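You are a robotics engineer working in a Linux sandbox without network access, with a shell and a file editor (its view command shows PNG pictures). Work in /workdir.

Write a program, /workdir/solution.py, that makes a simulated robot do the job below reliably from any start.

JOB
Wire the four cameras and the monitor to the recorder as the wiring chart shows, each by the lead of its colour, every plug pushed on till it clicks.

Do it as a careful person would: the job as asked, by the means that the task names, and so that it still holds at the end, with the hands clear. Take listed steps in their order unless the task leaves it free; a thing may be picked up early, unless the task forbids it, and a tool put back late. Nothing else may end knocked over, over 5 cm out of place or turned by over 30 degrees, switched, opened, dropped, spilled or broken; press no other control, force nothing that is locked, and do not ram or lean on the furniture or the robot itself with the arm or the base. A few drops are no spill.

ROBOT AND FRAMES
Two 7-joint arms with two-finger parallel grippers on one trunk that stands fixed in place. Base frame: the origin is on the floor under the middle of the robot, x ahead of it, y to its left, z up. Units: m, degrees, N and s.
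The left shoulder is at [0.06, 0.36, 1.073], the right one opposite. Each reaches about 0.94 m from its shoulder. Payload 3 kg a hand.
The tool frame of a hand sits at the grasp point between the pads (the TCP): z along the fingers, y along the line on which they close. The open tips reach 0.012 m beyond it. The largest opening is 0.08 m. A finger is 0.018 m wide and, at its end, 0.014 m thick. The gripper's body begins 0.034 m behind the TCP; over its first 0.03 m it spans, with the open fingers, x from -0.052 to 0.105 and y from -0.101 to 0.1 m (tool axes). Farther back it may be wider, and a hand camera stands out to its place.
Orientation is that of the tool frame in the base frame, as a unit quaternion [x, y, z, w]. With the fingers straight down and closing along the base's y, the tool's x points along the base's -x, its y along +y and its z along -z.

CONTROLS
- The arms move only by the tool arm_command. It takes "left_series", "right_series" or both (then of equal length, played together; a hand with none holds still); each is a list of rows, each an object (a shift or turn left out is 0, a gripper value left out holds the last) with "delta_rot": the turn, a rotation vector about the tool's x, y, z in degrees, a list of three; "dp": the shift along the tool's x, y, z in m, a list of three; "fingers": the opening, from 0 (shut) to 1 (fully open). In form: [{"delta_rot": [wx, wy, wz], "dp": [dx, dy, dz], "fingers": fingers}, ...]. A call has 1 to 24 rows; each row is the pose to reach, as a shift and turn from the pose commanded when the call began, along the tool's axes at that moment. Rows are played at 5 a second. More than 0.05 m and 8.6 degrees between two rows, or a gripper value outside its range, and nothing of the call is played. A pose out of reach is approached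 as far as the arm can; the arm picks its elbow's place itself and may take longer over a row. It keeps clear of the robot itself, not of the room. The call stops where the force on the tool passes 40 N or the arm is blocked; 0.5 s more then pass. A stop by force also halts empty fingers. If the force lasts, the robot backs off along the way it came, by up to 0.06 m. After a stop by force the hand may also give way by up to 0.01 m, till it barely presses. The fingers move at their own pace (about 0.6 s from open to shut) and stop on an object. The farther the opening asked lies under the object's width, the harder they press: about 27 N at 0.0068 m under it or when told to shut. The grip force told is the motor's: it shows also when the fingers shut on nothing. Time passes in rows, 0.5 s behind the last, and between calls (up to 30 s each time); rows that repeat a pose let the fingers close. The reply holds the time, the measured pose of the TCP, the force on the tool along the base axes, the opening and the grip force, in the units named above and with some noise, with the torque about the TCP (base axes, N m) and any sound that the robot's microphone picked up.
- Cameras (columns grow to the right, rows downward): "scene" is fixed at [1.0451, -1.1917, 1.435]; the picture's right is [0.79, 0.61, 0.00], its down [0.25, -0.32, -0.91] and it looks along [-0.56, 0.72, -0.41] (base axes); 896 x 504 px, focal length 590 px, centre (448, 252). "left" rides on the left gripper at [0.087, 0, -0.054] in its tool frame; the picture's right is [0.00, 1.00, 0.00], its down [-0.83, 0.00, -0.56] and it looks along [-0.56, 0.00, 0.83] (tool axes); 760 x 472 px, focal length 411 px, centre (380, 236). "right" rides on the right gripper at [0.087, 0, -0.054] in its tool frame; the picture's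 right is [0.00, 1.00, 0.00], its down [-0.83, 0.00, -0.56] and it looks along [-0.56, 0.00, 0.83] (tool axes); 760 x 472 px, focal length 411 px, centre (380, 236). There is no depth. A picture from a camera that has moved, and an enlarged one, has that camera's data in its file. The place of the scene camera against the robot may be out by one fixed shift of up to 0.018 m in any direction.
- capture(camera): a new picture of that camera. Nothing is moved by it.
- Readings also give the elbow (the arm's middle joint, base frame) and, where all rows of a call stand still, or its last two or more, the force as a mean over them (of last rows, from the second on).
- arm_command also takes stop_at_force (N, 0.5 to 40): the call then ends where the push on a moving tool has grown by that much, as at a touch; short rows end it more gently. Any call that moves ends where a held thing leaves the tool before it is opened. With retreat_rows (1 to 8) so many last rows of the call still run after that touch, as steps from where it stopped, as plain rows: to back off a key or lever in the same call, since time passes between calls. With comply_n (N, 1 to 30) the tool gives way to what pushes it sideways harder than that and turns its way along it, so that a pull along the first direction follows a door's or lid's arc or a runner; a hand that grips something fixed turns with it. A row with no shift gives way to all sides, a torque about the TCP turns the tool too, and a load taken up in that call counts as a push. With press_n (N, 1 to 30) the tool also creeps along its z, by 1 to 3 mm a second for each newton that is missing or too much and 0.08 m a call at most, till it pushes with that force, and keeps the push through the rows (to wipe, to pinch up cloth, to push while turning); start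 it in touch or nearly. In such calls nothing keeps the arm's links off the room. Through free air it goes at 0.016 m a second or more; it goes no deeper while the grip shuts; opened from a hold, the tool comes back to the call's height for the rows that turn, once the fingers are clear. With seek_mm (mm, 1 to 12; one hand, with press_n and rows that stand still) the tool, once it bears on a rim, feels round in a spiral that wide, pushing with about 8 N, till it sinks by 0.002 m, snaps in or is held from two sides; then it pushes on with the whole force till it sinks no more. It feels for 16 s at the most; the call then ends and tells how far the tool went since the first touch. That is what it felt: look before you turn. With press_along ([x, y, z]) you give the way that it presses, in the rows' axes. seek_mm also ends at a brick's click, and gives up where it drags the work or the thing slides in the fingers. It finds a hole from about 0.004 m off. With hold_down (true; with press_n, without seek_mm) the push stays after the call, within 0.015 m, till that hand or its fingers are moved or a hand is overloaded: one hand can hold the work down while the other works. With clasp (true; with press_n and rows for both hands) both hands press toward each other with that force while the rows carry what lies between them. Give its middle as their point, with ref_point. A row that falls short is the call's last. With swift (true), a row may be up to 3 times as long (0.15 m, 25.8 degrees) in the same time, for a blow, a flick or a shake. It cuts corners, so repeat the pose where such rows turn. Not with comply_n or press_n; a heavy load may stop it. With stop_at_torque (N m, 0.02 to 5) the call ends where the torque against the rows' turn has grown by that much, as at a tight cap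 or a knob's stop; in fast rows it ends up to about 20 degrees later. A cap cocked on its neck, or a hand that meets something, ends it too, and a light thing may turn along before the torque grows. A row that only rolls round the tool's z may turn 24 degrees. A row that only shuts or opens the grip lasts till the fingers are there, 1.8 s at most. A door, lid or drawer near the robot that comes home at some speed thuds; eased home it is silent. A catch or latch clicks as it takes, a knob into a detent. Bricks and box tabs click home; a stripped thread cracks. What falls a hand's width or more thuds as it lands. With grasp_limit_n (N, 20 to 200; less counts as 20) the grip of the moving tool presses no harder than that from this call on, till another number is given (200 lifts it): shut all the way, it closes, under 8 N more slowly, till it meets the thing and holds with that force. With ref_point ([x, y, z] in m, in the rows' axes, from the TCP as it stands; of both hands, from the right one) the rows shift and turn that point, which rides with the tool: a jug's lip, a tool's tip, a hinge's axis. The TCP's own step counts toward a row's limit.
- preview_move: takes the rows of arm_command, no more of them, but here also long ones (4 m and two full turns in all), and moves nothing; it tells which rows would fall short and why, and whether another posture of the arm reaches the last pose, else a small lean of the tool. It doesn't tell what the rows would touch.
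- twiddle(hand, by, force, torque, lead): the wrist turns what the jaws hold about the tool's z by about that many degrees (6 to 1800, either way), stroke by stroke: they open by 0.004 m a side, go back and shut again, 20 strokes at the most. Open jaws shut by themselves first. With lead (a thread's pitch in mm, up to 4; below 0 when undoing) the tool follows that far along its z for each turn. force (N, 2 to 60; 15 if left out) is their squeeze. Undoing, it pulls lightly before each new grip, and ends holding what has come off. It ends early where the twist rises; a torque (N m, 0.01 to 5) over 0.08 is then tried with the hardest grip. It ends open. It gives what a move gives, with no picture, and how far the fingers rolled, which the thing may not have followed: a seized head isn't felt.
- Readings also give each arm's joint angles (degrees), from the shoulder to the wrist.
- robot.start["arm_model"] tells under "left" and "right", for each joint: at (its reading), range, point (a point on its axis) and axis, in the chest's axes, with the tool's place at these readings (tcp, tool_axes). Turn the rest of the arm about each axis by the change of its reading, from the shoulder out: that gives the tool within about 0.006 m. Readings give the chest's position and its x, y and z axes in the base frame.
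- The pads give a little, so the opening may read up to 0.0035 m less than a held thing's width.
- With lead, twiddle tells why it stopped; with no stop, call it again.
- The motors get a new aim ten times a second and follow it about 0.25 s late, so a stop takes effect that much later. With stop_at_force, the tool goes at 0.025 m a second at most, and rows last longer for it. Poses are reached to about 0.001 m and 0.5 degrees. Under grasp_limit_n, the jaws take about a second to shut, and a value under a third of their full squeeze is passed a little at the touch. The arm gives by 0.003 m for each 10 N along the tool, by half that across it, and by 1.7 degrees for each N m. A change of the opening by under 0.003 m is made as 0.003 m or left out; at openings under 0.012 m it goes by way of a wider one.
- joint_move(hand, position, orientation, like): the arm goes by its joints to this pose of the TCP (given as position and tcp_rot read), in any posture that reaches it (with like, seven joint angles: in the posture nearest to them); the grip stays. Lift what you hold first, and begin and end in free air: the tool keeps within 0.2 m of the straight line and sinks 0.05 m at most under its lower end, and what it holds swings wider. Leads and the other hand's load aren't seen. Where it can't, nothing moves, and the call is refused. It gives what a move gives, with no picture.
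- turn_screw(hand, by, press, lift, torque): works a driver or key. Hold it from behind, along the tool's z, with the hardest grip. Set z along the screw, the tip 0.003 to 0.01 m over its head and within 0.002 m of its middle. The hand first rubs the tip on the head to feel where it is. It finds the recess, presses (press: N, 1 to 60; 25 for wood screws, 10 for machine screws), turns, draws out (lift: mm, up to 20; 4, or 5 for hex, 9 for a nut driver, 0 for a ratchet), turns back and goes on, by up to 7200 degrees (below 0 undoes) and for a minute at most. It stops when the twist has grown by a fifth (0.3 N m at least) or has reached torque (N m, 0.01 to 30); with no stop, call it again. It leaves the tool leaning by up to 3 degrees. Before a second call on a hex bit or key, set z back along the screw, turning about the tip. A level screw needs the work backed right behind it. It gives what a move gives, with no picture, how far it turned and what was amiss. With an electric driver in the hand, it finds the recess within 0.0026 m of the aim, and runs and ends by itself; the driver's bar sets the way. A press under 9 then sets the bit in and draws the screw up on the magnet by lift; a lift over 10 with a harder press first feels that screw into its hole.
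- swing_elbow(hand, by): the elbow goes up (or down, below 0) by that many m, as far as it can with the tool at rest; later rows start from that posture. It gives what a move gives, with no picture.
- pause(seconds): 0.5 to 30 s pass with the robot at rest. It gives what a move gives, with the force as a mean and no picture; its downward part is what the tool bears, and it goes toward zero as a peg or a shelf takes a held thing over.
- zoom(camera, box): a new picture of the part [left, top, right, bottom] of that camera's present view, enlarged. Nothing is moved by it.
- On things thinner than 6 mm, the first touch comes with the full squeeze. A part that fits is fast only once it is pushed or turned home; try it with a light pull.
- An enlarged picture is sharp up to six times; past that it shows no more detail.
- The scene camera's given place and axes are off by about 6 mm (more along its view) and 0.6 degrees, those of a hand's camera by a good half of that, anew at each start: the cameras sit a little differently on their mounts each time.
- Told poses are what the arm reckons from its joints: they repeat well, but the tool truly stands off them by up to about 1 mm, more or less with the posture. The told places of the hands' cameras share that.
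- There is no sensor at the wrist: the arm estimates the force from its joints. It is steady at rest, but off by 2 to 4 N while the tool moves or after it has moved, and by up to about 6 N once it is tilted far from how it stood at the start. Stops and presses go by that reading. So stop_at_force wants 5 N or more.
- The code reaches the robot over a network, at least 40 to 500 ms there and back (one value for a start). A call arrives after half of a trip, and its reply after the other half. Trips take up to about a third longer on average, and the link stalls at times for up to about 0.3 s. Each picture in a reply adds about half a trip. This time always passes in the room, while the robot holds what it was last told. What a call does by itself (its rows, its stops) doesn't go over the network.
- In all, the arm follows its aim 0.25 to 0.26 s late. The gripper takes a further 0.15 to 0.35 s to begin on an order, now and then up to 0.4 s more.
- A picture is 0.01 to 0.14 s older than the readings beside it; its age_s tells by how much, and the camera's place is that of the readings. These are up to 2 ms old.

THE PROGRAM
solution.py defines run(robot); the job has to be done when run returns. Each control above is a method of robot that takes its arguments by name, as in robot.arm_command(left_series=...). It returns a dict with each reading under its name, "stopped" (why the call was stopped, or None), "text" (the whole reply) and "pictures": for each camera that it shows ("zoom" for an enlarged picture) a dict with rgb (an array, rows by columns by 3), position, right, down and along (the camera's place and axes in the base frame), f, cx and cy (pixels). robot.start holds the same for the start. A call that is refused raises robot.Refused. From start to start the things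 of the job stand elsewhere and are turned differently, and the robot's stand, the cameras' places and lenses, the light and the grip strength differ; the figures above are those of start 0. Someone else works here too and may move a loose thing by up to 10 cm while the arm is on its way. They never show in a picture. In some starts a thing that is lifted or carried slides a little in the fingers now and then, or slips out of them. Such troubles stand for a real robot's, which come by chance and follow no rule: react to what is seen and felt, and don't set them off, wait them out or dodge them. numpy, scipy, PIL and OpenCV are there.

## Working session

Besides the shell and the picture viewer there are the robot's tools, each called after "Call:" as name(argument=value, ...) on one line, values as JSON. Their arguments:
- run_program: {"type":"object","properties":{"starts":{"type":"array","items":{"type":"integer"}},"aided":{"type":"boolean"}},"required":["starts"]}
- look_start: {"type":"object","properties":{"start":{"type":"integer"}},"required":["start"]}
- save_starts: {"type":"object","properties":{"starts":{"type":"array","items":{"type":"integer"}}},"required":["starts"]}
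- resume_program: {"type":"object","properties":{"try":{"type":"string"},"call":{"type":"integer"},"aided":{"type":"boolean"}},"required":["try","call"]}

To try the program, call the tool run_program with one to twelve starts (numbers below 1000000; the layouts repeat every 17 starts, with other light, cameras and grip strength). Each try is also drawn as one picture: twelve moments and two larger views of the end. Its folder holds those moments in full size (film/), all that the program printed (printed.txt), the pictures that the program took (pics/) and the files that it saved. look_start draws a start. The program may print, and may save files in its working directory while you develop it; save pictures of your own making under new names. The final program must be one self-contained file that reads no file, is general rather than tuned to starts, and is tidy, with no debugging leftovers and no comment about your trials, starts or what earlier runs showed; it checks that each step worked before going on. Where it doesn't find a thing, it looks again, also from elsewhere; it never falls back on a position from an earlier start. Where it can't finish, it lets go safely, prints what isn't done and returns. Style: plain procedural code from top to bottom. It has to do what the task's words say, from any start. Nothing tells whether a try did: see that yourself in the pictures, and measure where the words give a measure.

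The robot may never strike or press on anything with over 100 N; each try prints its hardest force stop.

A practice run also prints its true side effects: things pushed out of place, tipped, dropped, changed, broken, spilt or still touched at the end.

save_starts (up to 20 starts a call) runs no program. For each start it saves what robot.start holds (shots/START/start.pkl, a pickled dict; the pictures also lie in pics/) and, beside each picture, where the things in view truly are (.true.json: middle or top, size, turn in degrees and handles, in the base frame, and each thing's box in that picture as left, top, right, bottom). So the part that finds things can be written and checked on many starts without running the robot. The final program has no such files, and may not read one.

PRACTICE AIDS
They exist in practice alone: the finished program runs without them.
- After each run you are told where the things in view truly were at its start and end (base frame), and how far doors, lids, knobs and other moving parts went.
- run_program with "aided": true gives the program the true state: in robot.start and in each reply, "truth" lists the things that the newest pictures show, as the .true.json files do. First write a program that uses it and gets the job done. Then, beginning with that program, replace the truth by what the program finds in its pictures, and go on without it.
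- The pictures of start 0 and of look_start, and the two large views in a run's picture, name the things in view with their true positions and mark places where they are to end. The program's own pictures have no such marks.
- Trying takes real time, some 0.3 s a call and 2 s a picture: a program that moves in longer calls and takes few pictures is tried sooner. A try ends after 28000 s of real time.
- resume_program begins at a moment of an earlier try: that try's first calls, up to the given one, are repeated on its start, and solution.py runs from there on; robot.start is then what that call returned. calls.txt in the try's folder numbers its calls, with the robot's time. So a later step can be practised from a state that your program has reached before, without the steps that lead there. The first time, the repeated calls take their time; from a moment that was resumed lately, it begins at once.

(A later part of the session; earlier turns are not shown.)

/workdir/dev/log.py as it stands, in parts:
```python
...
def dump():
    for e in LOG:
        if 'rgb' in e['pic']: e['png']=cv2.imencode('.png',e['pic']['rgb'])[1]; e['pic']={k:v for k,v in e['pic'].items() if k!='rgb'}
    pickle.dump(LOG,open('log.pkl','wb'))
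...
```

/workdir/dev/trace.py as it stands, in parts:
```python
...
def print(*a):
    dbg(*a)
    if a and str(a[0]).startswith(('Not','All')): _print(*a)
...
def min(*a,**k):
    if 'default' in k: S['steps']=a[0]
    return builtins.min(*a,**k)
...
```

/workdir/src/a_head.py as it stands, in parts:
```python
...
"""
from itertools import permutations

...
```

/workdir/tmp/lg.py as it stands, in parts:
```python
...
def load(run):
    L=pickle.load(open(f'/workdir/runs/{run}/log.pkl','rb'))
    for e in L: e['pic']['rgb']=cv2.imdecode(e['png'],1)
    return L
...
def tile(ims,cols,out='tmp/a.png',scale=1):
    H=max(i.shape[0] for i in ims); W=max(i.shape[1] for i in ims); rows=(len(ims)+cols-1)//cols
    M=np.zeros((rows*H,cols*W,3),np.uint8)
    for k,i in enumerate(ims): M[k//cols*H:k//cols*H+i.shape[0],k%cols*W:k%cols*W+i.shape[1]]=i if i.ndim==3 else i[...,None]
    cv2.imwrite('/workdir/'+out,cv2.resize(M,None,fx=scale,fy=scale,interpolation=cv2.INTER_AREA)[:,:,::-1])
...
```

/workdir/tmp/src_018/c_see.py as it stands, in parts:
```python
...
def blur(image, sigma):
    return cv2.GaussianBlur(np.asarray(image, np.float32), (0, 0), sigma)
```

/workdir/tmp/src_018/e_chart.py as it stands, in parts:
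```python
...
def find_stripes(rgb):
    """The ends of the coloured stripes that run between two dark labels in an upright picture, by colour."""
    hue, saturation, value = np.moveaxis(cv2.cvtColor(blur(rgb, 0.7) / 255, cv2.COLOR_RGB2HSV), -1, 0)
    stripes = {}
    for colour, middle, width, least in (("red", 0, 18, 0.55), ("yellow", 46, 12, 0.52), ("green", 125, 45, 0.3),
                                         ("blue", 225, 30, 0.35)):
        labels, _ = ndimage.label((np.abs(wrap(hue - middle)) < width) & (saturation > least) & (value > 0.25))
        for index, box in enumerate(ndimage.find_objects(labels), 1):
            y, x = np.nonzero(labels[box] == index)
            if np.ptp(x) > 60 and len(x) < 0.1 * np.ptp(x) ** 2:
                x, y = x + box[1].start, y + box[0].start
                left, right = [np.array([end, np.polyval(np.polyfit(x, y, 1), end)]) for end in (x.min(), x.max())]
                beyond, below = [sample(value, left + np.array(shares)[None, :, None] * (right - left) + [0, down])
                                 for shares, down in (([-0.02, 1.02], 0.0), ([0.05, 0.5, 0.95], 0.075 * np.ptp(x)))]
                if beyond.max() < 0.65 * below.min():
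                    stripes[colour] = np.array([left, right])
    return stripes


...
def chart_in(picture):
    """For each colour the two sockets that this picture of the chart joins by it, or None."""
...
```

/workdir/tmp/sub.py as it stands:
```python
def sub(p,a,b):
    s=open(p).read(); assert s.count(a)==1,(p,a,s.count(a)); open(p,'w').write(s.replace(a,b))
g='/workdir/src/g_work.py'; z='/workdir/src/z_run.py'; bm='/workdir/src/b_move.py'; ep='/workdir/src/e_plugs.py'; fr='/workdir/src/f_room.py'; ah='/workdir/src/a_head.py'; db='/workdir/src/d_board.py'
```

Call:
run_program(starts=[126,127,128,129,130,131,132,133,134,135,136,137])

```text
start 126: the program ran to its end; ended at 838 s after 376 calls; force stops 0; side effects: none; picture: runs/021_start126/film.png
truly, at the start (base frame, m): yellow patch lead middle [0.672, -0.148, 0.743]; yellow patch plug middle [0.818, -0.299, 0.748], turned 32.0 degrees; blue patch lead middle [0.676, 0.037, 0.743]; blue patch plug middle [0.537, 0.194, 0.748], turned 27.0 degrees; blue patch plug middle [0.815, -0.121, 0.748], turned 28.0 degrees; red patch lead middle [0.604, -0.17, 0.743]; red patch plug middle [0.751, -0.32, 0.748], turned 35.0 degrees; green patch lead middle [0.611, -0.021, 0.743]; green patch plug middle [0.74, -0.187, 0.748], turned 30.0 degrees; white patch lead middle [0.558, -0.068, 0.743]; white patch plug middle [0.698, -0.225, 0.748], turned 33.0 degrees; red cap middle [0.882, -0.397, 0.747], turned 135.0 degrees; wiring chart middle [0.948, 0.153, 0.873], turned -44.0 degrees; silver filter middle [0.95, -0.33, 0.751], turned 135.0 degrees
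truly, at the end (base frame, m): yellow patch lead middle [0.507, 0.078, 0.756]; yellow patch plug middle [0.647, 0.084, 0.775], turned 136.0 degrees; yellow patch plug middle [0.511, 0.221, 0.774], turned 143.0 degrees; blue patch lead middle [0.559, 0.024, 0.755]; blue patch plug middle [0.699, 0.032, 0.774], turned 137.0 degrees; blue patch plug middle [0.567, 0.164, 0.774], turned 123.0 degrees; red patch lead middle [0.63, -0.039, 0.762]; red patch plug middle [0.621, 0.11, 0.775], turned -112.0 degrees; red patch plug middle [0.78, -0.048, 0.773], turned -175.0 degrees; green patch lead middle [0.687, -0.091, 0.756]; green patch plug middle [0.836, -0.105, 0.774], turned 136.0 degrees; green patch plug middle [0.674, 0.058, 0.774], turned 134.0 degrees; white patch lead middle [0.751, -0.15, 0.754]; white patch plug middle [0.901, -0.17, 0.774], turned -49.0 degrees; white patch plug middle [0.726, 0.006, 0.774], turned 136.0 degrees
All ten plugs are home.

start 127: the program ran to its end; ended at 581 s after 288 calls; force stops 0; side effects: none; picture: runs/021_start127/film.png
truly, at the start (base frame, m): yellow patch lead middle [0.665, -0.116, 0.743]; yellow patch plug middle [0.512, 0.027, 0.748], turned 35.0 degrees; yellow patch plug middle [0.819, -0.259, 0.748], turned 36.0 degrees; blue patch lead middle [0.7, -0.083, 0.743]; blue patch plug middle [0.541, 0.055, 0.748], turned 36.0 degrees; blue patch plug middle [0.858, -0.221, 0.748], turned 36.0 degrees; red patch lead middle [0.539, -0.116, 0.743]; red patch plug middle [0.39, 0.032, 0.748], turned 35.0 degrees; red patch plug middle [0.689, -0.264, 0.748], turned 36.0 degrees; green patch lead middle [0.529, -0.013, 0.743]; green patch plug middle [0.361, 0.114, 0.748],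 turned 38.0 degrees; green patch plug middle [0.698, -0.138, 0.748], turned 40.0 degrees; white patch lead middle [0.59, 0.041, 0.743]; white patch plug middle [0.419, 0.163, 0.748], turned 46.0 degrees; white patch plug middle [0.761, -0.081, 0.748], turned 47.0 degrees
truly, at the end (base frame, m): yellow patch lead middle [0.508, 0.077, 0.754]; yellow patch plug middle [0.647, 0.084, 0.773], turned 121.0 degrees; yellow patch plug middle [0.511, 0.221, 0.774], turned 135.0 degrees; blue patch lead middle [0.56, 0.026, 0.754]; blue patch plug middle [0.567, 0.164, 0.774], turned -147.0 degrees; blue patch plug middle [0.699, 0.032, 0.774], turned 40.0 degrees; red patch lead middle [0.631, -0.039, 0.761]; red patch plug middle [0.621, 0.11, 0.774], turned -164.0 degrees; red patch plug middle [0.779, -0.048, 0.776], turned 49.0 degrees; green patch lead middle [0.688, -0.093, 0.757]; green patch plug middle [0.836, -0.105, 0.775], turned -160.0 degrees; green patch plug middle [0.673, 0.058, 0.775], turned 133.0 degrees; white patch lead middle [0.751, -0.148, 0.754]; white patch plug middle [0.901, -0.17, 0.774], turned -44.0 degrees; white patch plug middle [0.726, 0.005, 0.775], turned 16.0 degrees
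All ten plugs are home.

start 128: the program ran to its end; ended at 586 s after 282 calls; force stops 0; side effects: none; picture: runs/021_start128/film.png
truly, at the start (base frame, m): yellow patch lead middle [0.71, -0.1, 0.744]; yellow patch plug middle [0.597, 0.072, 0.748], turned 41.0 degrees; yellow patch plug middle [0.814, -0.279, 0.748], turned 25.0 degrees; blue patch lead middle [0.671, 0.022, 0.743]; blue patch plug middle [0.515, 0.163, 0.748], turned 7.0 degrees; blue patch plug middle [0.824, -0.121, 0.748], turned 18.0 degrees; red patch lead middle [0.633, -0.217, 0.743]; red patch plug middle [0.496, -0.058, 0.748], turned 31.0 degrees; red patch plug middle [0.769, -0.377, 0.748], turned 31.0 degrees; green patch lead middle [0.661, -0.058, 0.743]; green patch plug middle [0.501, 0.078, 0.748], turned 27.0 degrees; green patch plug middle [0.821, -0.193, 0.748], turned 12.0 degrees; white patch lead middle [0.52, -0.039, 0.743]; white patch plug middle [0.665, -0.191, 0.748], turned 36.0 degrees
truly, at the end (base frame, m): yellow patch lead middle [0.508, 0.079, 0.755]; yellow patch plug middle [0.647, 0.084, 0.776], turned -75.0 degrees; yellow patch plug middle [0.51, 0.221, 0.774], turned 121.0 degrees; blue patch lead middle [0.561, 0.024, 0.754]; blue patch plug middle [0.567, 0.164, 0.773], turned 66.0 degrees; blue patch plug middle [0.7, 0.032, 0.773], turned -109.0 degrees; red patch lead middle [0.63, -0.038, 0.759]; red patch plug middle [0.621, 0.11, 0.774], turned -28.0 degrees; red patch plug middle [0.779, -0.048, 0.773], turned -90.0 degrees; green patch lead middle [0.686, -0.093, 0.754]; green patch plug middle [0.673, 0.058, 0.774], turned -76.0 degrees; green patch plug middle [0.836, -0.105, 0.773], turned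 139.0 degrees; white patch lead middle [0.747, -0.15, 0.757]; white patch plug middle [0.726, 0.006, 0.772], turned 27.0 degrees; white patch plug middle [0.901, -0.17, 0.775], turned 104.0 degrees
All ten plugs are home.

start 129: the program ran to its end; ended at 709 s after 294 calls; force stops 0; side effects: none; picture: runs/021_start129/film.png
truly, at the start (base frame, m): yellow patch lead middle [0.696, 0.001, 0.743]; yellow patch plug middle [0.549, 0.151, 0.748], turned 31.0 degrees; yellow patch plug middle [0.843, -0.149, 0.748], turned 32.0 degrees; blue patch lead middle [0.707, -0.088, 0.744]; blue patch plug middle [0.551, 0.052, 0.748], turned -104.0 degrees; blue patch plug middle [0.863, -0.229, 0.748], turned 25.0 degrees; red patch lead middle [0.617, -0.214, 0.743]; red patch plug middle [0.476, -0.059, 0.748], turned 33.0 degrees; red patch plug middle [0.758, -0.37, 0.748], turned 33.0 degrees; green patch lead middle [0.576, 0.025, 0.743]; green patch plug middle [0.406, 0.149, 0.748], turned 68.0 degrees; green patch plug middle [0.747, -0.097, 0.748], turned 76.0 degrees; white patch lead middle [0.541, -0.103, 0.743]; white patch plug middle [0.391, 0.044, 0.748], turned 38.0 degrees; white patch plug middle [0.691, -0.249, 0.748], turned 39.0 degrees
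truly, at the end (base frame, m): yellow patch lead middle [0.506, 0.08, 0.755]; yellow patch plug middle [0.511, 0.221, 0.774], turned -44.0 degrees; yellow patch plug middle [0.647, 0.085, 0.775], turned 34.0 degrees; blue patch lead middle [0.559, 0.025, 0.756]; blue patch plug middle [0.567, 0.164, 0.775], turned -50.0 degrees; blue patch plug middle [0.699, 0.032, 0.774], turned -45.0 degrees; red patch lead middle [0.63, -0.039, 0.762]; red patch plug middle [0.621, 0.11, 0.774], turned -129.0 degrees; red patch plug middle [0.78, -0.048, 0.774], turned -10.0 degrees; green patch lead middle [0.686, -0.094, 0.755]; green patch plug middle [0.673, 0.058, 0.773], turned -41.0 degrees; green patch plug middle [0.836, -0.105, 0.774], turned -45.0 degrees; white patch lead middle [0.745, -0.147, 0.76]; white patch plug middle [0.725, 0.006, 0.774], turned -46.0 degrees; white patch plug middle [0.901, -0.17, 0.776], turned 130.0 degrees
All ten plugs are home.

start 130: the program ran to its end; ended at 640 s after 283 calls; force stops 0; side effects: none; picture: runs/021_start130/film.png
truly, at the start (base frame, m): yellow patch lead middle [0.711, -0.074, 0.744]; yellow patch plug middle [0.6, 0.099, 0.748], turned 52.0 degrees; yellow patch plug middle [0.798, -0.263, 0.748], turned 9.0 degrees; blue patch lead middle [0.672, 0.048, 0.743]; blue patch plug middle [0.519, 0.191, 0.748], turned 15.0 degrees; blue patch plug middle [0.825, -0.096, 0.748], turned 28.0 degrees; red patch lead middle [0.532, -0.138, 0.743]; red patch plug middle [0.385, 0.012, 0.748], turned 35.0 degrees; red patch plug middle [0.678, -0.289, 0.748], turned 35.0 degrees; green patch lead middle [0.663, -0.021, 0.743]; green patch plug middle [0.515, 0.128, 0.748], turned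 30.0 degrees; green patch plug middle [0.811, -0.169, 0.748], turned 38.0 degrees; white patch lead middle [0.575, -0.08, 0.743]; white patch plug middle [0.43, 0.071, 0.748], turned 37.0 degrees; white patch plug middle [0.722, -0.231, 0.748], turned 37.0 degrees
truly, at the end (base frame, m): yellow patch lead middle [0.51, 0.077, 0.754]; yellow patch plug middle [0.647, 0.084, 0.776], turned 168.0 degrees; yellow patch plug middle [0.511, 0.221, 0.774], turned 147.0 degrees; blue patch lead middle [0.56, 0.023, 0.757]; blue patch plug middle [0.567, 0.164, 0.775], turned -47.0 degrees; blue patch plug middle [0.699, 0.032, 0.774], turned -45.0 degrees; red patch lead middle [0.63, -0.04, 0.761]; red patch plug middle [0.621, 0.11, 0.773], turned 49.0 degrees; red patch plug middle [0.779, -0.048, 0.774], turned 137.0 degrees; green patch lead middle [0.687, -0.093, 0.754]; green patch plug middle [0.673, 0.058, 0.774], turned -46.0 degrees; green patch plug middle [0.836, -0.105, 0.774], turned 129.0 degrees; white patch lead middle [0.75, -0.149, 0.755]; white patch plug middle [0.726, 0.006, 0.774], turned 122.0 degrees; white patch plug middle [0.901, -0.17, 0.774], turned 133.0 degrees
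All ten plugs are home.

start 131: the program ran to its end; ended at 535 s after 272 calls; force stops 0; side effects: none; picture: runs/021_start131/film.png
truly, at the start (base frame, m): yellow patch lead middle [0.63, -0.107, 0.743]; yellow patch plug middle [0.475, 0.035, 0.748], turned 35.0 degrees; yellow patch plug middle [0.785, -0.249, 0.748], turned 36.0 degrees; blue patch lead middle [0.577, 0.084, 0.743]; blue patch plug middle [0.407, 0.208, 0.748], turned 40.0 degrees; blue patch plug middle [0.746, -0.041, 0.748], turned 41.0 degrees; red patch lead middle [0.524, -0.12, 0.743]; red patch plug middle [0.373, 0.025, 0.748], turned 36.0 degrees; red patch plug middle [0.675, -0.266, 0.748], turned 36.0 degrees; green patch lead middle [0.544, 0.018, 0.743]; green patch plug middle [0.393, 0.164, 0.748], turned 38.0 degrees; green patch plug middle [0.696, -0.127, 0.748], turned 38.0 degrees; white patch lead middle [0.465, -0.01, 0.743]; white patch plug middle [0.318, 0.139, 0.748], turned 36.0 degrees; white patch plug middle [0.613, -0.16, 0.748], turned 36.0 degrees
truly, at the end (base frame, m): yellow patch lead middle [0.471, 0.113, 0.756]; yellow patch plug middle [0.612, 0.119, 0.773], turned 135.0 degrees; yellow patch plug middle [0.475, 0.256, 0.774], turned 136.0 degrees; blue patch lead middle [0.525, 0.062, 0.754]; blue patch plug middle [0.532, 0.2, 0.774], turned 136.0 degrees; blue patch plug middle [0.663, 0.068, 0.773], turned 137.0 degrees; red patch lead middle [0.594, -0.003, 0.761]; red patch plug middle [0.586, 0.146, 0.774], turned -176.0 degrees; red patch plug middle [0.744, -0.013, 0.772], turned -157.0 degrees; green patch lead middle [0.651, -0.058, 0.756]; green patch plug middle [0.638, 0.093, 0.774], turned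 -46.0 degrees; green patch plug middle [0.801, -0.069, 0.775], turned 19.0 degrees; white patch lead middle [0.712, -0.114, 0.757]; white patch plug middle [0.69, 0.041, 0.774], turned 106.0 degrees; white patch plug middle [0.866, -0.134, 0.774], turned 135.0 degrees
All ten plugs are home.

start 132: the program ran to its end; ended at 57 s after 34 calls; force stops 0; side effects: none; picture: runs/021_start132/film.png
truly, at the start (base frame, m): yellow patch lead middle [0.637, -0.127, 0.743]; yellow patch plug middle [0.484, 0.016, 0.748], turned 35.0 degrees; yellow patch plug middle [0.79, -0.271, 0.748], turned 36.0 degrees; blue patch lead middle [0.751, -0.074, 0.743]; blue patch plug middle [0.584, 0.052, 0.748], turned 22.0 degrees; blue patch plug middle [0.919, -0.2, 0.748], turned 30.0 degrees; red patch lead middle [0.528, -0.133, 0.743]; red patch plug middle [0.376, 0.012, 0.748], turned 37.0 degrees; red patch plug middle [0.68, -0.278, 0.748], turned 37.0 degrees; green patch lead middle [0.61, -0.039, 0.743]; green patch plug middle [0.488, 0.13, 0.748], turned 23.0 degrees; green patch plug middle [0.753, -0.189, 0.748], turned 18.0 degrees; white patch lead middle [0.62, -0.034, 0.744]; white patch plug middle [0.451, 0.088, 0.748], turned 36.0 degrees; white patch plug middle [0.8, -0.142, 0.748], turned 51.0 degrees; wiring chart middle [0.882, 0.226, 0.873], turned -44.0 degrees
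truly, at the end (base frame, m): yellow patch lead middle [0.637, -0.127, 0.743]; yellow patch plug middle [0.484, 0.016, 0.748], turned 35.0 degrees; yellow patch plug middle [0.79, -0.271, 0.748], turned 36.0 degrees; blue patch lead middle [0.751, -0.074, 0.743]; blue patch plug middle [0.584, 0.052, 0.748], turned 22.0 degrees; blue patch plug middle [0.919, -0.2, 0.748], turned 30.0 degrees; red patch lead middle [0.528, -0.133, 0.743]; red patch plug middle [0.376, 0.012, 0.748], turned 37.0 degrees; red patch plug middle [0.68, -0.278, 0.748], turned 37.0 degrees; green patch lead middle [0.61, -0.039, 0.743]; green patch plug middle [0.488, 0.13, 0.748], turned 23.0 degrees; green patch plug middle [0.753, -0.189, 0.748], turned 18.0 degrees; white patch lead middle [0.62, -0.034, 0.744]; white patch plug middle [0.451, 0.088, 0.748], turned 36.0 degrees; white patch plug middle [0.8, -0.142, 0.748], turned 51.0 degrees; wiring chart middle [0.882, 0.226, 0.873], turned -44.0 degrees
Not done: the wiring chart could not be read; nothing is wired.

start 133: the program ran to its end; ended at 609 s after 282 calls; force stops 0; side effects: none; picture: runs/021_start133/film.png
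truly, at the start (base frame, m): yellow patch lead middle [0.598, -0.018, 0.743]; yellow patch plug middle [0.453, 0.133, 0.748], turned 31.0 degrees; yellow patch plug middle [0.743, -0.17, 0.748], turned 32.0 degrees; blue patch lead middle [0.61, 0.15, 0.743]; blue patch plug middle [0.448, 0.282, 0.748], turned 1.0 degrees; blue patch plug middle [0.77, 0.014, 0.748], turned 7.0 degrees; red patch lead middle [0.557, -0.072, 0.743]; red patch plug middle [0.405, 0.072, 0.748], turned 36.0 degrees; red patch plug middle [0.708, -0.218, 0.748], turned 36.0 degrees; green patch lead middle [0.674, 0.069, 0.744]; green patch plug middle [0.559, 0.243, 0.748], turned -17.0 degrees; green patch plug middle [0.803, -0.096, 0.748], turned 7.0 degrees; white patch lead middle [0.482, 0.019, 0.743]; white patch plug middle [0.318, 0.151, 0.748], turned 42.0 degrees; white patch plug middle [0.645, -0.113, 0.748], turned 43.0 degrees; red cap middle [0.847, -0.291, 0.747], turned 135.0 degrees
truly, at the end (base frame, m): yellow patch lead middle [0.472, 0.184, 0.755]; yellow patch plug middle [0.612, 0.19, 0.773], turned 135.0 degrees; yellow patch plug middle [0.475, 0.327, 0.774], turned -52.0 degrees; blue patch lead middle [0.525, 0.13, 0.755]; blue patch plug middle [0.531, 0.27, 0.773], turned -39.0 degrees; blue patch plug middle [0.664, 0.138, 0.774], turned -44.0 degrees; red patch lead middle [0.596, 0.066, 0.765]; red patch plug middle [0.586, 0.216, 0.774], turned 54.0 degrees; red patch plug middle [0.745, 0.057, 0.776], turned 128.0 degrees; green patch lead middle [0.65, 0.014, 0.754]; green patch plug middle [0.638, 0.164, 0.774], turned -44.0 degrees; green patch plug middle [0.801, 0.001, 0.773], turned -152.0 degrees; white patch lead middle [0.714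, -0.044, 0.753]; white patch plug middle [0.69, 0.112, 0.773], turned -39.0 degrees; white patch plug middle [0.866, -0.065, 0.772], turned -59.0 degrees
All ten plugs are home.

start 134: the program ran to its end; ended at 543 s after 254 calls; force stops 0; side effects: none; picture: runs/021_start134/film.png
truly, at the start (base frame, m): yellow patch lead middle [0.638, -0.123, 0.743]; yellow patch plug middle [0.486, 0.023, 0.748], turned 35.0 degrees; yellow patch plug middle [0.789, -0.269, 0.748], turned 35.0 degrees; blue patch lead middle [0.711, -0.088, 0.743]; blue patch plug middle [0.619, 0.096, 0.748], turned -2.0 degrees; blue patch plug middle [0.845, -0.248, 0.748], turned 28.0 degrees; red patch lead middle [0.551, -0.163, 0.743]; red patch plug middle [0.401, -0.016, 0.748], turned 37.0 degrees; red patch plug middle [0.7, -0.31, 0.748], turned 37.0 degrees; green patch lead middle [0.593, -0.005, 0.743]; green patch plug middle [0.462, 0.159, 0.748], turned 29.0 degrees; green patch plug middle [0.73, -0.164, 0.748], turned 35.0 degrees; white patch lead middle [0.512, -0.058, 0.743]; white patch plug middle [0.357, 0.084, 0.748], turned 41.0 degrees; white patch plug middle [0.667, -0.199, 0.748], turned 41.0 degrees; wiring chart middle [0.917, 0.232, 0.873], turned -47.0 degrees
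truly, at the end (base frame, m): yellow patch lead middle [0.507, 0.079, 0.753]; yellow patch plug middle [0.648, 0.084, 0.775], turned 140.0 degrees; yellow patch plug middle [0.51, 0.221, 0.771], turned -129.0 degrees; blue patch lead middle [0.56, 0.023, 0.754]; blue patch plug middle [0.699, 0.032, 0.774], turned 136.0 degrees; blue patch plug middle [0.567, 0.164, 0.773], turned -106.0 degrees; red patch lead middle [0.63, -0.039, 0.762]; red patch plug middle [0.621, 0.11, 0.774], turned -138.0 degrees; red patch plug middle [0.779, -0.048, 0.773], turned 156.0 degrees; green patch lead middle [0.687, -0.094, 0.756]; green patch plug middle [0.673, 0.058, 0.774], turned -44.0 degrees; green patch plug middle [0.836, -0.105, 0.773], turned 169.0 degrees; white patch lead middle [0.749, -0.15, 0.755]; white patch plug middle [0.726, 0.006, 0.775], turned 177.0 degrees; white patch plug middle [0.901, -0.17, 0.771], turned 162.0 degrees
All ten plugs are home.

start 135: the program ran to its end; ended at 559 s after 267 calls; force stops 0; side effects: none; picture: runs/021_start135/film.png
truly, at the start (base frame, m): yellow patch lead middle [0.623, -0.132, 0.743]; yellow patch plug middle [0.484, 0.026, 0.748], turned 28.0 degrees; yellow patch plug middle [0.761, -0.29, 0.748], turned 29.0 degrees; blue patch lead middle [0.725, -0.06, 0.743]; blue patch plug middle [0.566, 0.077, 0.748], turned 36.0 degrees; blue patch plug middle [0.884, -0.197, 0.748], turned 37.0 degrees; red patch lead middle [0.546, -0.146, 0.743]; red patch plug middle [0.397, 0.002, 0.748], turned 35.0 degrees; red patch plug middle [0.695, -0.295, 0.748], turned 35.0 degrees; green patch lead middle [0.681, -0.117, 0.743]; green patch plug middle [0.536, 0.036, 0.748],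 turned 35.0 degrees; green patch plug middle [0.826, -0.269, 0.748], turned 35.0 degrees; white patch lead middle [0.549, -0.066, 0.743]; white patch plug middle [0.411, 0.093, 0.748], turned 32.0 degrees; white patch plug middle [0.687, -0.224, 0.748], turned 33.0 degrees; wiring chart middle [0.907, 0.215, 0.873], turned -41.0 degrees
truly, at the end (base frame, m): yellow patch lead middle [0.505, 0.082, 0.756]; yellow patch plug middle [0.647, 0.084, 0.774], turned 136.0 degrees; yellow patch plug middle [0.511, 0.221, 0.775], turned -37.0 degrees; blue patch lead middle [0.56, 0.025, 0.757]; blue patch plug middle [0.567, 0.164, 0.776], turned -53.0 degrees; blue patch plug middle [0.7, 0.032, 0.774], turned -44.0 degrees; red patch lead middle [0.629, -0.038, 0.759]; red patch plug middle [0.621, 0.11, 0.773], turned 4.0 degrees; red patch plug middle [0.779, -0.048, 0.773], turned -131.0 degrees; green patch lead middle [0.686, -0.092, 0.754]; green patch plug middle [0.673, 0.058, 0.773], turned -24.0 degrees; green patch plug middle [0.836, -0.105, 0.773], turned 149.0 degrees; white patch lead middle [0.748, -0.15, 0.755]; white patch plug middle [0.726, 0.006, 0.773], turned 54.0 degrees; white patch plug middle [0.901, -0.17, 0.774], turned 138.0 degrees
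All ten plugs are home.

start 136: the program ran to its end; ended at 540 s after 269 calls; force stops 0; side effects: none; picture: runs/021_start136/film.png
truly, at the start (base frame, m): yellow patch lead middle [0.734, -0.061, 0.744]; yellow patch plug middle [0.614, 0.11, 0.748], turned -125.0 degrees; yellow patch plug middle [0.876, -0.214, 0.748], turned 31.0 degrees; blue patch lead middle [0.688, 0.026, 0.743]; blue patch plug middle [0.532, 0.156, 0.748], turned 17.0 degrees; blue patch plug middle [0.827, -0.118, 0.748], turned 5.0 degrees; red patch lead middle [0.608, -0.204, 0.743]; red patch plug middle [0.46, -0.055, 0.748], turned 35.0 degrees; red patch plug middle [0.755, -0.354, 0.748], turned 35.0 degrees; green patch lead middle [0.6, -0.062, 0.743]; green patch plug middle [0.451, 0.086, 0.748], turned 38.0 degrees; green patch plug middle [0.749, -0.21, 0.748], turned 38.0 degrees; white patch lead middle [0.604, -0.137, 0.743]; white patch plug middle [0.459, 0.015, 0.748], turned 36.0 degrees; white patch plug middle [0.749, -0.289, 0.748], turned 36.0 degrees
truly, at the end (base frame, m): yellow patch lead middle [0.509, 0.078, 0.755]; yellow patch plug middle [0.646, 0.084, 0.776], turned -149.0 degrees; yellow patch plug middle [0.511, 0.221, 0.774], turned -127.0 degrees; blue patch lead middle [0.558, 0.026, 0.756]; blue patch plug middle [0.567, 0.164, 0.774], turned -50.0 degrees; blue patch plug middle [0.699, 0.032, 0.773], turned -49.0 degrees; red patch lead middle [0.628, -0.038, 0.761]; red patch plug middle [0.621, 0.11, 0.773], turned 90.0 degrees; red patch plug middle [0.779, -0.048, 0.773], turned -155.0 degrees; green patch lead middle [0.685, -0.091, 0.754]; green patch plug middle [0.673, 0.058, 0.774], turned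 -47.0 degrees; green patch plug middle [0.836, -0.105, 0.773], turned -90.0 degrees; white patch lead middle [0.748, -0.149, 0.758]; white patch plug middle [0.726, 0.006, 0.775], turned 157.0 degrees; white patch plug middle [0.901, -0.17, 0.774], turned 132.0 degrees
All ten plugs are home.

start 137: the program ran to its end; ended at 635 s after 276 calls; force stops 0; side effects: none; picture: runs/021_start137/film.png
truly, at the start (base frame, m): yellow patch lead middle [0.562, -0.008, 0.743]; yellow patch plug middle [0.423, 0.149, 0.748], turned 29.0 degrees; yellow patch plug middle [0.701, -0.165, 0.748], turned 30.0 degrees; blue patch lead middle [0.746, -0.029, 0.743]; blue patch plug middle [0.601, 0.123, 0.748], turned 29.0 degrees; blue patch plug middle [0.891, -0.182, 0.748], turned 30.0 degrees; red patch lead middle [0.599, -0.166, 0.743]; red patch plug middle [0.452, -0.017, 0.748], turned 34.0 degrees; red patch plug middle [0.746, -0.316, 0.748], turned 35.0 degrees; green patch lead middle [0.633, -0.053, 0.743]; green patch plug middle [0.496, 0.106, 0.748], turned 32.0 degrees; green patch plug middle [0.77, -0.212, 0.748], turned 32.0 degrees; white patch lead middle [0.575, -0.091, 0.743]; white patch plug middle [0.437, 0.068, 0.748], turned 32.0 degrees; white patch plug middle [0.713, -0.249, 0.748], turned 33.0 degrees; wiring chart middle [0.854, 0.254, 0.873], turned -43.0 degrees
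truly, at the end (base frame, m): yellow patch lead middle [0.506, 0.081, 0.755]; yellow patch plug middle [0.511, 0.221, 0.774], turned -91.0 degrees; yellow patch plug middle [0.647, 0.084, 0.774], turned -43.0 degrees; blue patch lead middle [0.557, 0.025, 0.753]; blue patch plug middle [0.699, 0.032, 0.773], turned 74.0 degrees; blue patch plug middle [0.567, 0.162, 0.774], turned -45.0 degrees; red patch lead middle [0.63, -0.039, 0.76]; red patch plug middle [0.621, 0.11, 0.774], turned -61.0 degrees; red patch plug middle [0.779, -0.048, 0.773], turned -80.0 degrees; green patch lead middle [0.685, -0.091, 0.755]; green patch plug middle [0.673, 0.058, 0.774], turned -45.0 degrees; green patch plug middle [0.836, -0.105, 0.773], turned -92.0 degrees; white patch lead middle [0.748, -0.151, 0.757]; white patch plug middle [0.726, 0.005, 0.774], turned -125.0 degrees; white patch plug middle [0.901, -0.17, 0.774], turned 130.0 degrees
All ten plugs are home.
```

```bash
cd /workdir && ls runs/021_start132/pics | head -40; cat tmp/pp.py; cat tmp/lg.py; python tmp/pp.py 2 0.9 021_start132:9,10,11,13
```

```text
000_left.json
000_left.png
000_right.json
000_right.png
000_scene.json
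000_scene.png
004_right.json
004_right.png
006_right.json
006_right.png
009_right.json
009_right.png
013_right.json
013_right.png
015_right.json
015_right.png
018_right.json
018_right.png
020_right.json
020_right.png
022_right.json
022_right.png
025_right.json
025_right.png
027_right.json
027_right.png
030_right.json
030_right.png
032_right.json
032_right.png
035_right.json
035_right.png
037_right.json
037_right.png
039_right.json
039_right.png
042_right.json
042_right.png
# pp.py cols scale run:k,k,k ...
exec(open('/workdir/tmp/lg.py').read())
ims=[]
for arg in sys.argv[3:]:
    r,ks=arg.split(':'); L=load(r)
    for k in ks.split(','):
        im=L[int(k)]['pic']['rgb'].copy(); cv2.putText(im,f"{r[-2:]}#{k} t{L[int(k)]['t']:.0f}",(5,25),0,0.8,(255,0,255),2); ims.append(im)
tile(ims,int(sys.argv[1]),scale=float(sys.argv[2]))
import pickle,glob,sys
SRC=''.join(open(f).read() for f in sorted(glob.glob('/workdir/src/[a-z]_*.py')))
exec(SRC)
def load(run):
    L=pickle.load(open(f'/workdir/runs/{run}/log.pkl','rb'))
    for e in L: e['pic']['rgb']=cv2.imdecode(e['png'],1)
    return L
def use(e):
    S.update(origin=e['origin'],axes=e['axes'],mount=e['mount'],at=e['at'],made=e.get('made',{}),yaw=np.degrees(np.arctan2(e['axes'][1,0],e['axes'][0,0])))
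    return view_of(e['pic'],e['mount'] if e['camera']=='right' else np.zeros(6))
def tb(P): return S['axes'].T@(np.array(P)-S['origin'])
def truth_plugs(T):
    out=[]
    for t in T or []:
        if t['name'].endswith('patch plug'):
            c=t['name'].split()[0]; ld=[x for x in T if x['name']==c+' patch lead']
            P=tb(t['centre']); a=None
            if ld:
                e=min([tb(x) for x in ld[0]['corners']],key=lambda x:np.linalg.norm(x-P)); a=np.degrees(np.arctan2((P-e)[1],(P-e)[0]))
            out.append((c,P,a,t.get('tilt')))
    return out
def tile(ims,cols,out='tmp/a.png',scale=1):
    H=max(i.shape[0] for i in ims); W=max(i.shape[1] for i in ims); rows=(len(ims)+cols-1)//cols
    M=np.zeros((rows*H,cols*W,3),np.uint8)
    for k,i in enumerate(ims): M[k//cols*H:k//cols*H+i.shape[0],k%cols*W:k%cols*W+i.shape[1]]=i if i.ndim==3 else i[...,None]
    cv2.imwrite('/workdir/'+out,cv2.resize(M,None,fx=scale,fy=scale,interpolation=cv2.INTER_AREA)[:,:,::-1])
PAL=dict(red=(255,0,0),green=(0,200,0),blue=(0,80,255),yellow=(255,220,0),white=(255,255,255))
def paint(maps): return np.clip(sum(maps[c][...,None]*np.array(PAL[c]) for c in PAL),0,255).astype(np.uint8)
import builtins
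def min(*a,**k):
    if 'default' in k: S['steps']=a[0]
    return builtins.min(*a,**k)
```

View /workdir/tmp/a.png

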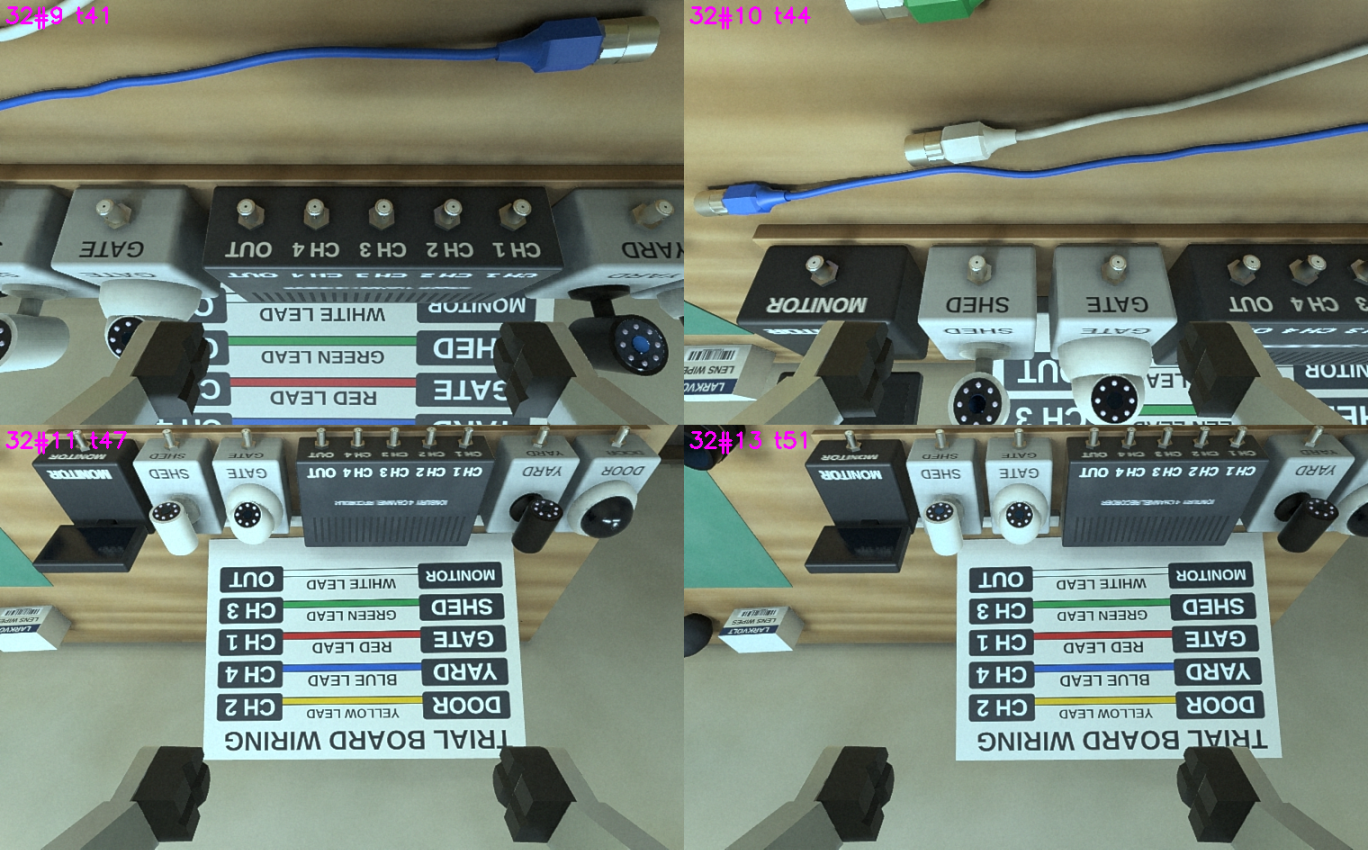

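```bash
cd /workdir && cat > tmp/c1.py <<'E'
exec(open('/workdir/tmp/lg.py').read())
L=load('021_start132')
for k in range(11,len(L)):
    rgb=L[k]['pic']['rgb'][::-1,::-1].copy()
    print(k,{c:np.round(v).tolist() for c,v in find_stripes(rgb).items()})
rgb=L[11]['pic']['rgb']
hsv=cv2.cvtColor(blur(rgb,0.7)/255,cv2.COLOR_RGB2HSV)
for y in range(300,314): print(y,rgb[y,390],np.round(hsv[y,390],2))
E
python tmp/c1.py; ls runs | wc -l; ls runs/*/log.pkl | wc -l
```

```text
11 {'red': [[294.0, 239.0], [443.0, 237.0]], 'green': [[293.0, 274.0], [446.0, 272.0]], 'blue': [[290.0, 203.0], [447.0, 201.0]]}
12 {'red': [[294.0, 239.0], [445.0, 236.0]], 'green': [[294.0, 273.0], [446.0, 270.0]], 'blue': [[289.0, 203.0], [448.0, 201.0]]}
13 {'red': [[219.0, 239.0], [369.0, 237.0]], 'green': [[219.0, 275.0], [373.0, 271.0]], 'blue': [[214.0, 203.0], [372.0, 200.0]]}
14 {'red': [[369.0, 239.0], [517.0, 236.0]], 'green': [[367.0, 274.0], [519.0, 271.0]], 'blue': [[365.0, 203.0], [521.0, 200.0]]}
15 {'red': [[283.0, 242.0], [453.0, 240.0]], 'green': [[281.0, 283.0], [457.0, 281.0]], 'blue': [[280.0, 201.0], [456.0, 200.0]]}
300 [213 246 245] [1.7292e+02 1.3000e-01 9.3000e-01]
301 [197 220 208] [1.3088e+02 1.1000e-01 7.9000e-01]
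302 [ 92 103  55] [72.8   0.35  0.58]
303 [185 185  87] [60.75  0.55  0.68]
304 [206 202  69] [58.2   0.65  0.78]
305 [202 197  54] [57.73  0.72  0.8 ]
306 [203 196  53] [57.43  0.73  0.8 ]
307 [207 200  59] [57.49  0.7   0.81]
308 [210 206  78] [58.54  0.63  0.78]
309 [169 169  79] [62.48  0.53  0.65]
310 [ 98 115  74] [82.2   0.29  0.62]
311 [225 255 247] [1.5085e+02 1.3000e-01 8.8000e-01]
312 [205 247 245] [1.7543e+02 1.6000e-01 9.6000e-01]
313 [199 239 241] [1.8126e+02 1.7000e-01 9.5000e-01]
77
68
```

```bash
cd /workdir && cat > tmp/collect_charts.py <<'E'
exec(open('/workdir/tmp/lg.py').read())
import os,json
out={}
for r in sorted(os.listdir('/workdir/runs')):
    if not os.path.exists(f'/workdir/runs/{r}/log.pkl'): continue
    try: L=pickle.load(open(f'/workdir/runs/{r}/log.pkl','rb'))
    except Exception as e: print(r,e); continue
    for k,e in enumerate(L[:20]):
        at=e.get('at')
        if at is not None and e['camera']=='right' and at[2]>0.3 and abs(at[3]-90)<1 and at[4]>=11 and at[1]>-0.1:
            out[(r,k)]=e['png']
print(len(out),len({r[4:] for r,k in out}))
pickle.dump(out,open('/workdir/tmp/charts.pkl','wb'))
E
python tmp/collect_charts.py
cat > tmp/c2.py <<'E'
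exec(open('/workdir/tmp/lg.py').read())
from multiprocessing import Pool
C=pickle.load(open('/workdir/tmp/charts.pkl','rb'))
seen=set(); keys=[]
for r,k in sorted(C,reverse=True):
    if (r[4:],k) not in seen: seen.add((r[4:],k)); keys.append((r,k))
GOOD={'red':('GATE','CH 1'),'yellow':('DOOR','CH 2'),'green':('SHED','CH 3'),'blue':('YARD','CH 4'),'white':('MONITOR','OUT')}
G=[(1,1,1),(.88,1,1),(1.12,1,1),(1,1,.85),(1,1,1.15),(1,1.08,1),(1,.92,1),(1.25,1.25,1.25),(.6,.6,.6),(.9,1,1.12),(1.1,1,.85)]
def f(key):
    cv2.setNumThreads(1)
    rgb=cv2.imdecode(C[key],1); s=''
    for g in G:
        c=chart_in({'rgb':np.clip(rgb*np.array(g),0,255).astype(np.uint8)})
        s+='.' if c==GOOD else '-' if c is None else 'X'
    return s
with Pool(6) as p: R=p.map(f,keys)
for k,s in zip(keys,R):
    if s!='.'*len(G): print(k,s)
print(len(keys),sum(s.count('.') for s in R),sum(s.count('-') for s in R),sum(s.count('X') for s in R))
E
nproc; python tmp/c2.py
```

```text
56 49
2
('021_start136', 9) .......-...
('021_start135', 9) .......-...
('021_start132', 15) --.---.---.
('021_start132', 14) --.---.---.
('021_start132', 13) --.---.---.
('021_start132', 12) --.---.---.
('021_start132', 11) --.---.---.
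('021_start131', 9) .-.....-...
('021_start128', 9) .-...-.-.-.
('020_start125', 9) .-.........
('020_start123', 9) .......-...
('020_start122', 9) .......-...
('020_start117', 9) .-.....-.-.
('018_start116', 9) .-...-.-.-.
('018_start115', 9) .-.........
('018_start113', 9) .-.....-.-.
('018_start104', 9) .......-...
('017_start109', 9) .-.....-...
('015_start32', 9) .-.....-...
('014_start40', 9) .-.....-.-.
('014_start39', 9) .......-...
('014_start37', 9) ......-....
('014_start25', 9) .-.....-...
('013_start36', 9) .-.........
('013_start34', 9) .......-...
53 507 76 0
```

```bash
cd /workdir && cp -r src tmp/src_021 && cat > tmp/ed.py <<'E'
exec(open('tmp/sub.py').read())
sub('src/e_chart.py','''    """The ends of the coloured stripes that run between two dark labels in an upright picture, by colour."""
    hue, saturation, value = np.moveaxis(cv2.cvtColor(blur(rgb, 0.7) / 255, cv2.COLOR_RGB2HSV), -1, 0)
    stripes = {}
    for colour, middle, width, least in (("red", 0, 18, 0.55), ("yellow", 46, 12, 0.52), ("green", 125, 45, 0.3),
                                         ("blue", 225, 30, 0.35)):
''','''    """The ends of the coloured stripes that run between two dark labels in an upright picture, by colour.

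    Colours are judged against the paper around them.
    """
    paper = blur(cv2.dilate(blur(rgb, 2.0), np.ones((25, 25))), 4.0) + 1.0
    hue, saturation, value = np.moveaxis(cv2.cvtColor(blur(rgb, 0.7) / paper, cv2.COLOR_RGB2HSV), -1, 0)
    stripes = {}
    for colour, middle, width, least in (("red", 0, 22, 0.4), ("yellow", 50, 24, 0.33), ("green", 130, 45, 0.28),
                                         ("blue", 220, 35, 0.33)):
''')
E
python tmp/ed.py && python tmp/c2.py
```

```text
('021_start136', 9) ..........-
('021_start128', 9) -..-.--.-..
('021_start127', 9) --...--....
('020_start125', 9) .......-...
('020_start119', 9) --...-.....
('018_start114', 9) -..-.-.--..
('017_start110', 9) ..........-
('017_start107', 9) ---..------
('015_start29', 9) .....-.....
('014_start38', 9) --.---..--.
('014_start37', 9) --..-.....-
53 542 41 0
```

```bash
cd /workdir && cat > tmp/c3.py <<'E'
exec(open('/workdir/tmp/lg.py').read())
C=pickle.load(open('/workdir/tmp/charts.pkl','rb'))
ims=[]
for key in [('021_start128', 9),('017_start107', 9),('014_start38', 9),('021_start127', 9)]:
    rgb=cv2.imdecode(C[key],1)[::-1,::-1].copy()
    st=find_stripes(rgb); print(key,{c:np.round(v).tolist() for c,v in st.items()})
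    paper = blur(cv2.dilate(blur(rgb, 2.0), np.ones((25, 25))), 4.0) + 1.0
    ims+= [rgb,np.clip(220*blur(rgb,.7)/paper,0,255).astype(np.uint8)]
tile(ims,2,scale=0.7)
E
python tmp/c3.py
```

```text
('021_start128', 9) {'red': [[368.0, 231.0], [512.0, 224.0]], 'yellow': [[625.0, 435.0], [702.0, 433.0]], 'green': [[370.0, 265.0], [512.0, 258.0]], 'blue': [[366.0, 197.0], [511.0, 190.0]]}
('017_start107', 9) {'red': [[278.0, 221.0], [424.0, 230.0]], 'yellow': [[650.0, 439.0], [714.0, 436.0]], 'green': [[277.0, 255.0], [422.0, 264.0]], 'blue': [[279.0, 187.0], [426.0, 194.0]]}
('014_start38', 9) {'red': [[248.0, 236.0], [398.0, 237.0]], 'yellow': [[631.0, 437.0], [711.0, 433.0]], 'green': [[249.0, 270.0], [397.0, 272.0]], 'blue': [[247.0, 201.0], [398.0, 201.0]]}
('021_start127', 9) {'red': [[346.0, 236.0], [497.0, 232.0]], 'yellow': [[634.0, 437.0], [712.0, 433.0]], 'green': [[348.0, 271.0], [497.0, 266.0]], 'blue': [[345.0, 200.0], [497.0, 196.0]]}
```

View /workdir/tmp/a.png

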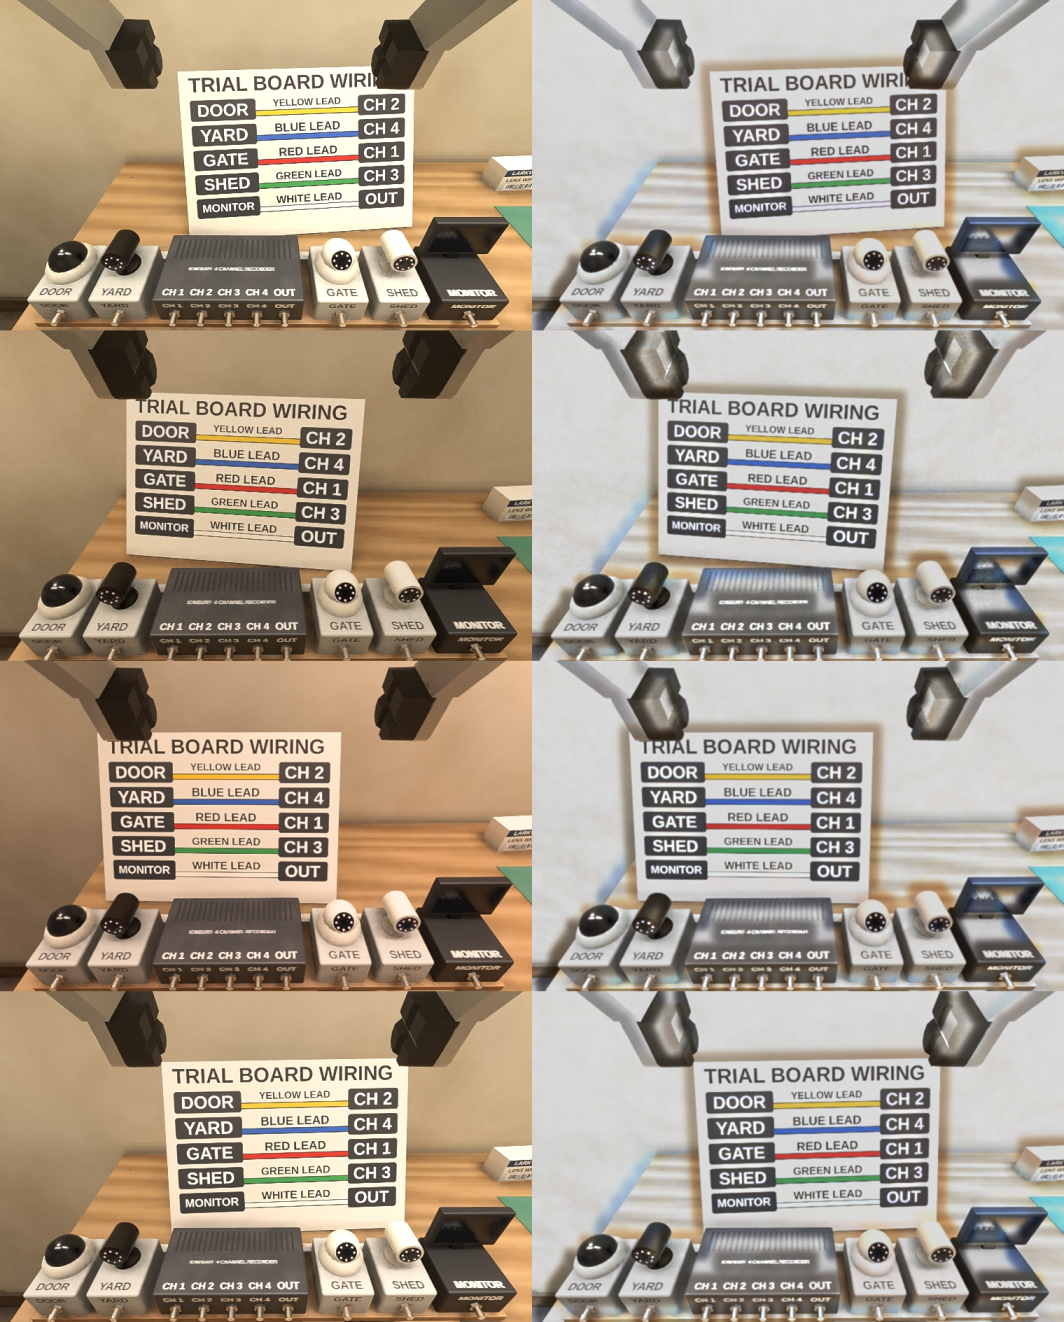

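```bash
cd /workdir && cat > tmp/ed.py <<'E'
exec(open('tmp/sub.py').read())
sub('src/e_chart.py','''                    stripes[colour] = np.array([left, right])
    return stripes
''','''                    stripes.setdefault(colour, []).append(np.array([left, right]))
    return dict(zip(stripes, min(product(*stripes.values()), key=lambda ends: np.var(ends, 0).sum()))) if stripes else {}
''')
sub('src/e_chart.py','''    Colours are judged against the paper around them.
''','''    Colours are judged against the paper around them; of several finds, those closest together count.
''')
sub('src/e_chart.py','''    return dict(zip(stripes, min(product(*stripes.values()), key=lambda ends: np.var(ends, 0).sum()))) if stripes else {}
''','''    if not stripes:
        return {}
    return dict(zip(stripes, min(product(*stripes.values()), key=lambda ends: np.var(ends, 0).sum())))
''')
sub('src/a_head.py','from itertools import permutations','from itertools import permutations, product')
E
python tmp/ed.py && python tmp/c2.py; sed -i 's/^G=\[.*/G=[(.78,1,1),(1.25,1,1),(1,1,.72),(1,1,1.3),(1,1.18,1),(1,.85,1),(1.5,1.5,1.5),(.4,.4,.4),(.8,1,1.25),(1.2,1,.75)]/' tmp/c2.py && python tmp/c2.py
```

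```text
53 583 0 0
53 530 0 0
```

Call:
save_starts(starts=[520,521,522,523,524,525,526,527,528,529,530,531,532,533,534,535,536,537,538,539])

```text
shots/520: start.pkl, pics/000_scene.true.json, pics/000_right.true.json, pics/000_left.true.json
shots/521: start.pkl, pics/000_scene.true.json, pics/000_right.true.json, pics/000_left.true.json
shots/522: start.pkl, pics/000_scene.true.json, pics/000_right.true.json, pics/000_left.true.json
shots/523: start.pkl, pics/000_scene.true.json, pics/000_right.true.json, pics/000_left.true.json
shots/524: start.pkl, pics/000_scene.true.json, pics/000_right.true.json, pics/000_left.true.json
shots/525: start.pkl, pics/000_scene.true.json, pics/000_right.true.json, pics/000_left.true.json
shots/526: start.pkl, pics/000_scene.true.json, pics/000_right.true.json, pics/000_left.true.json
shots/527: start.pkl, pics/000_scene.true.json, pics/000_right.true.json, pics/000_left.true.json
shots/528: start.pkl, pics/000_scene.true.json, pics/000_right.true.json, pics/000_left.true.json
shots/529: start.pkl, pics/000_scene.true.json, pics/000_right.true.json, pics/000_left.true.json
shots/530: start.pkl, pics/000_scene.true.json, pics/000_right.true.json, pics/000_left.true.json
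shots/531: start.pkl, pics/000_scene.true.json, pics/000_right.true.json, pics/000_left.true.json
shots/532: start.pkl, pics/000_scene.true.json, pics/000_right.true.json, pics/000_left.true.json
shots/533: start.pkl, pics/000_scene.true.json, pics/000_right.true.json, pics/000_left.true.json
shots/534: start.pkl, pics/000_scene.true.json, pics/000_right.true.json, pics/000_left.true.json
shots/535: start.pkl, pics/000_scene.true.json, pics/000_right.true.json, pics/000_left.true.json
shots/536: start.pkl, pics/000_scene.true.json, pics/000_right.true.json, pics/000_left.true.json
shots/537: start.pkl, pics/000_scene.true.json, pics/000_right.true.json, pics/000_left.true.json
shots/538: start.pkl, pics/000_scene.true.json, pics/000_right.true.json, pics/000_left.true.json
shots/539: start.pkl, pics/000_scene.true.json, pics/000_right.true.json, pics/000_left.true.json
```

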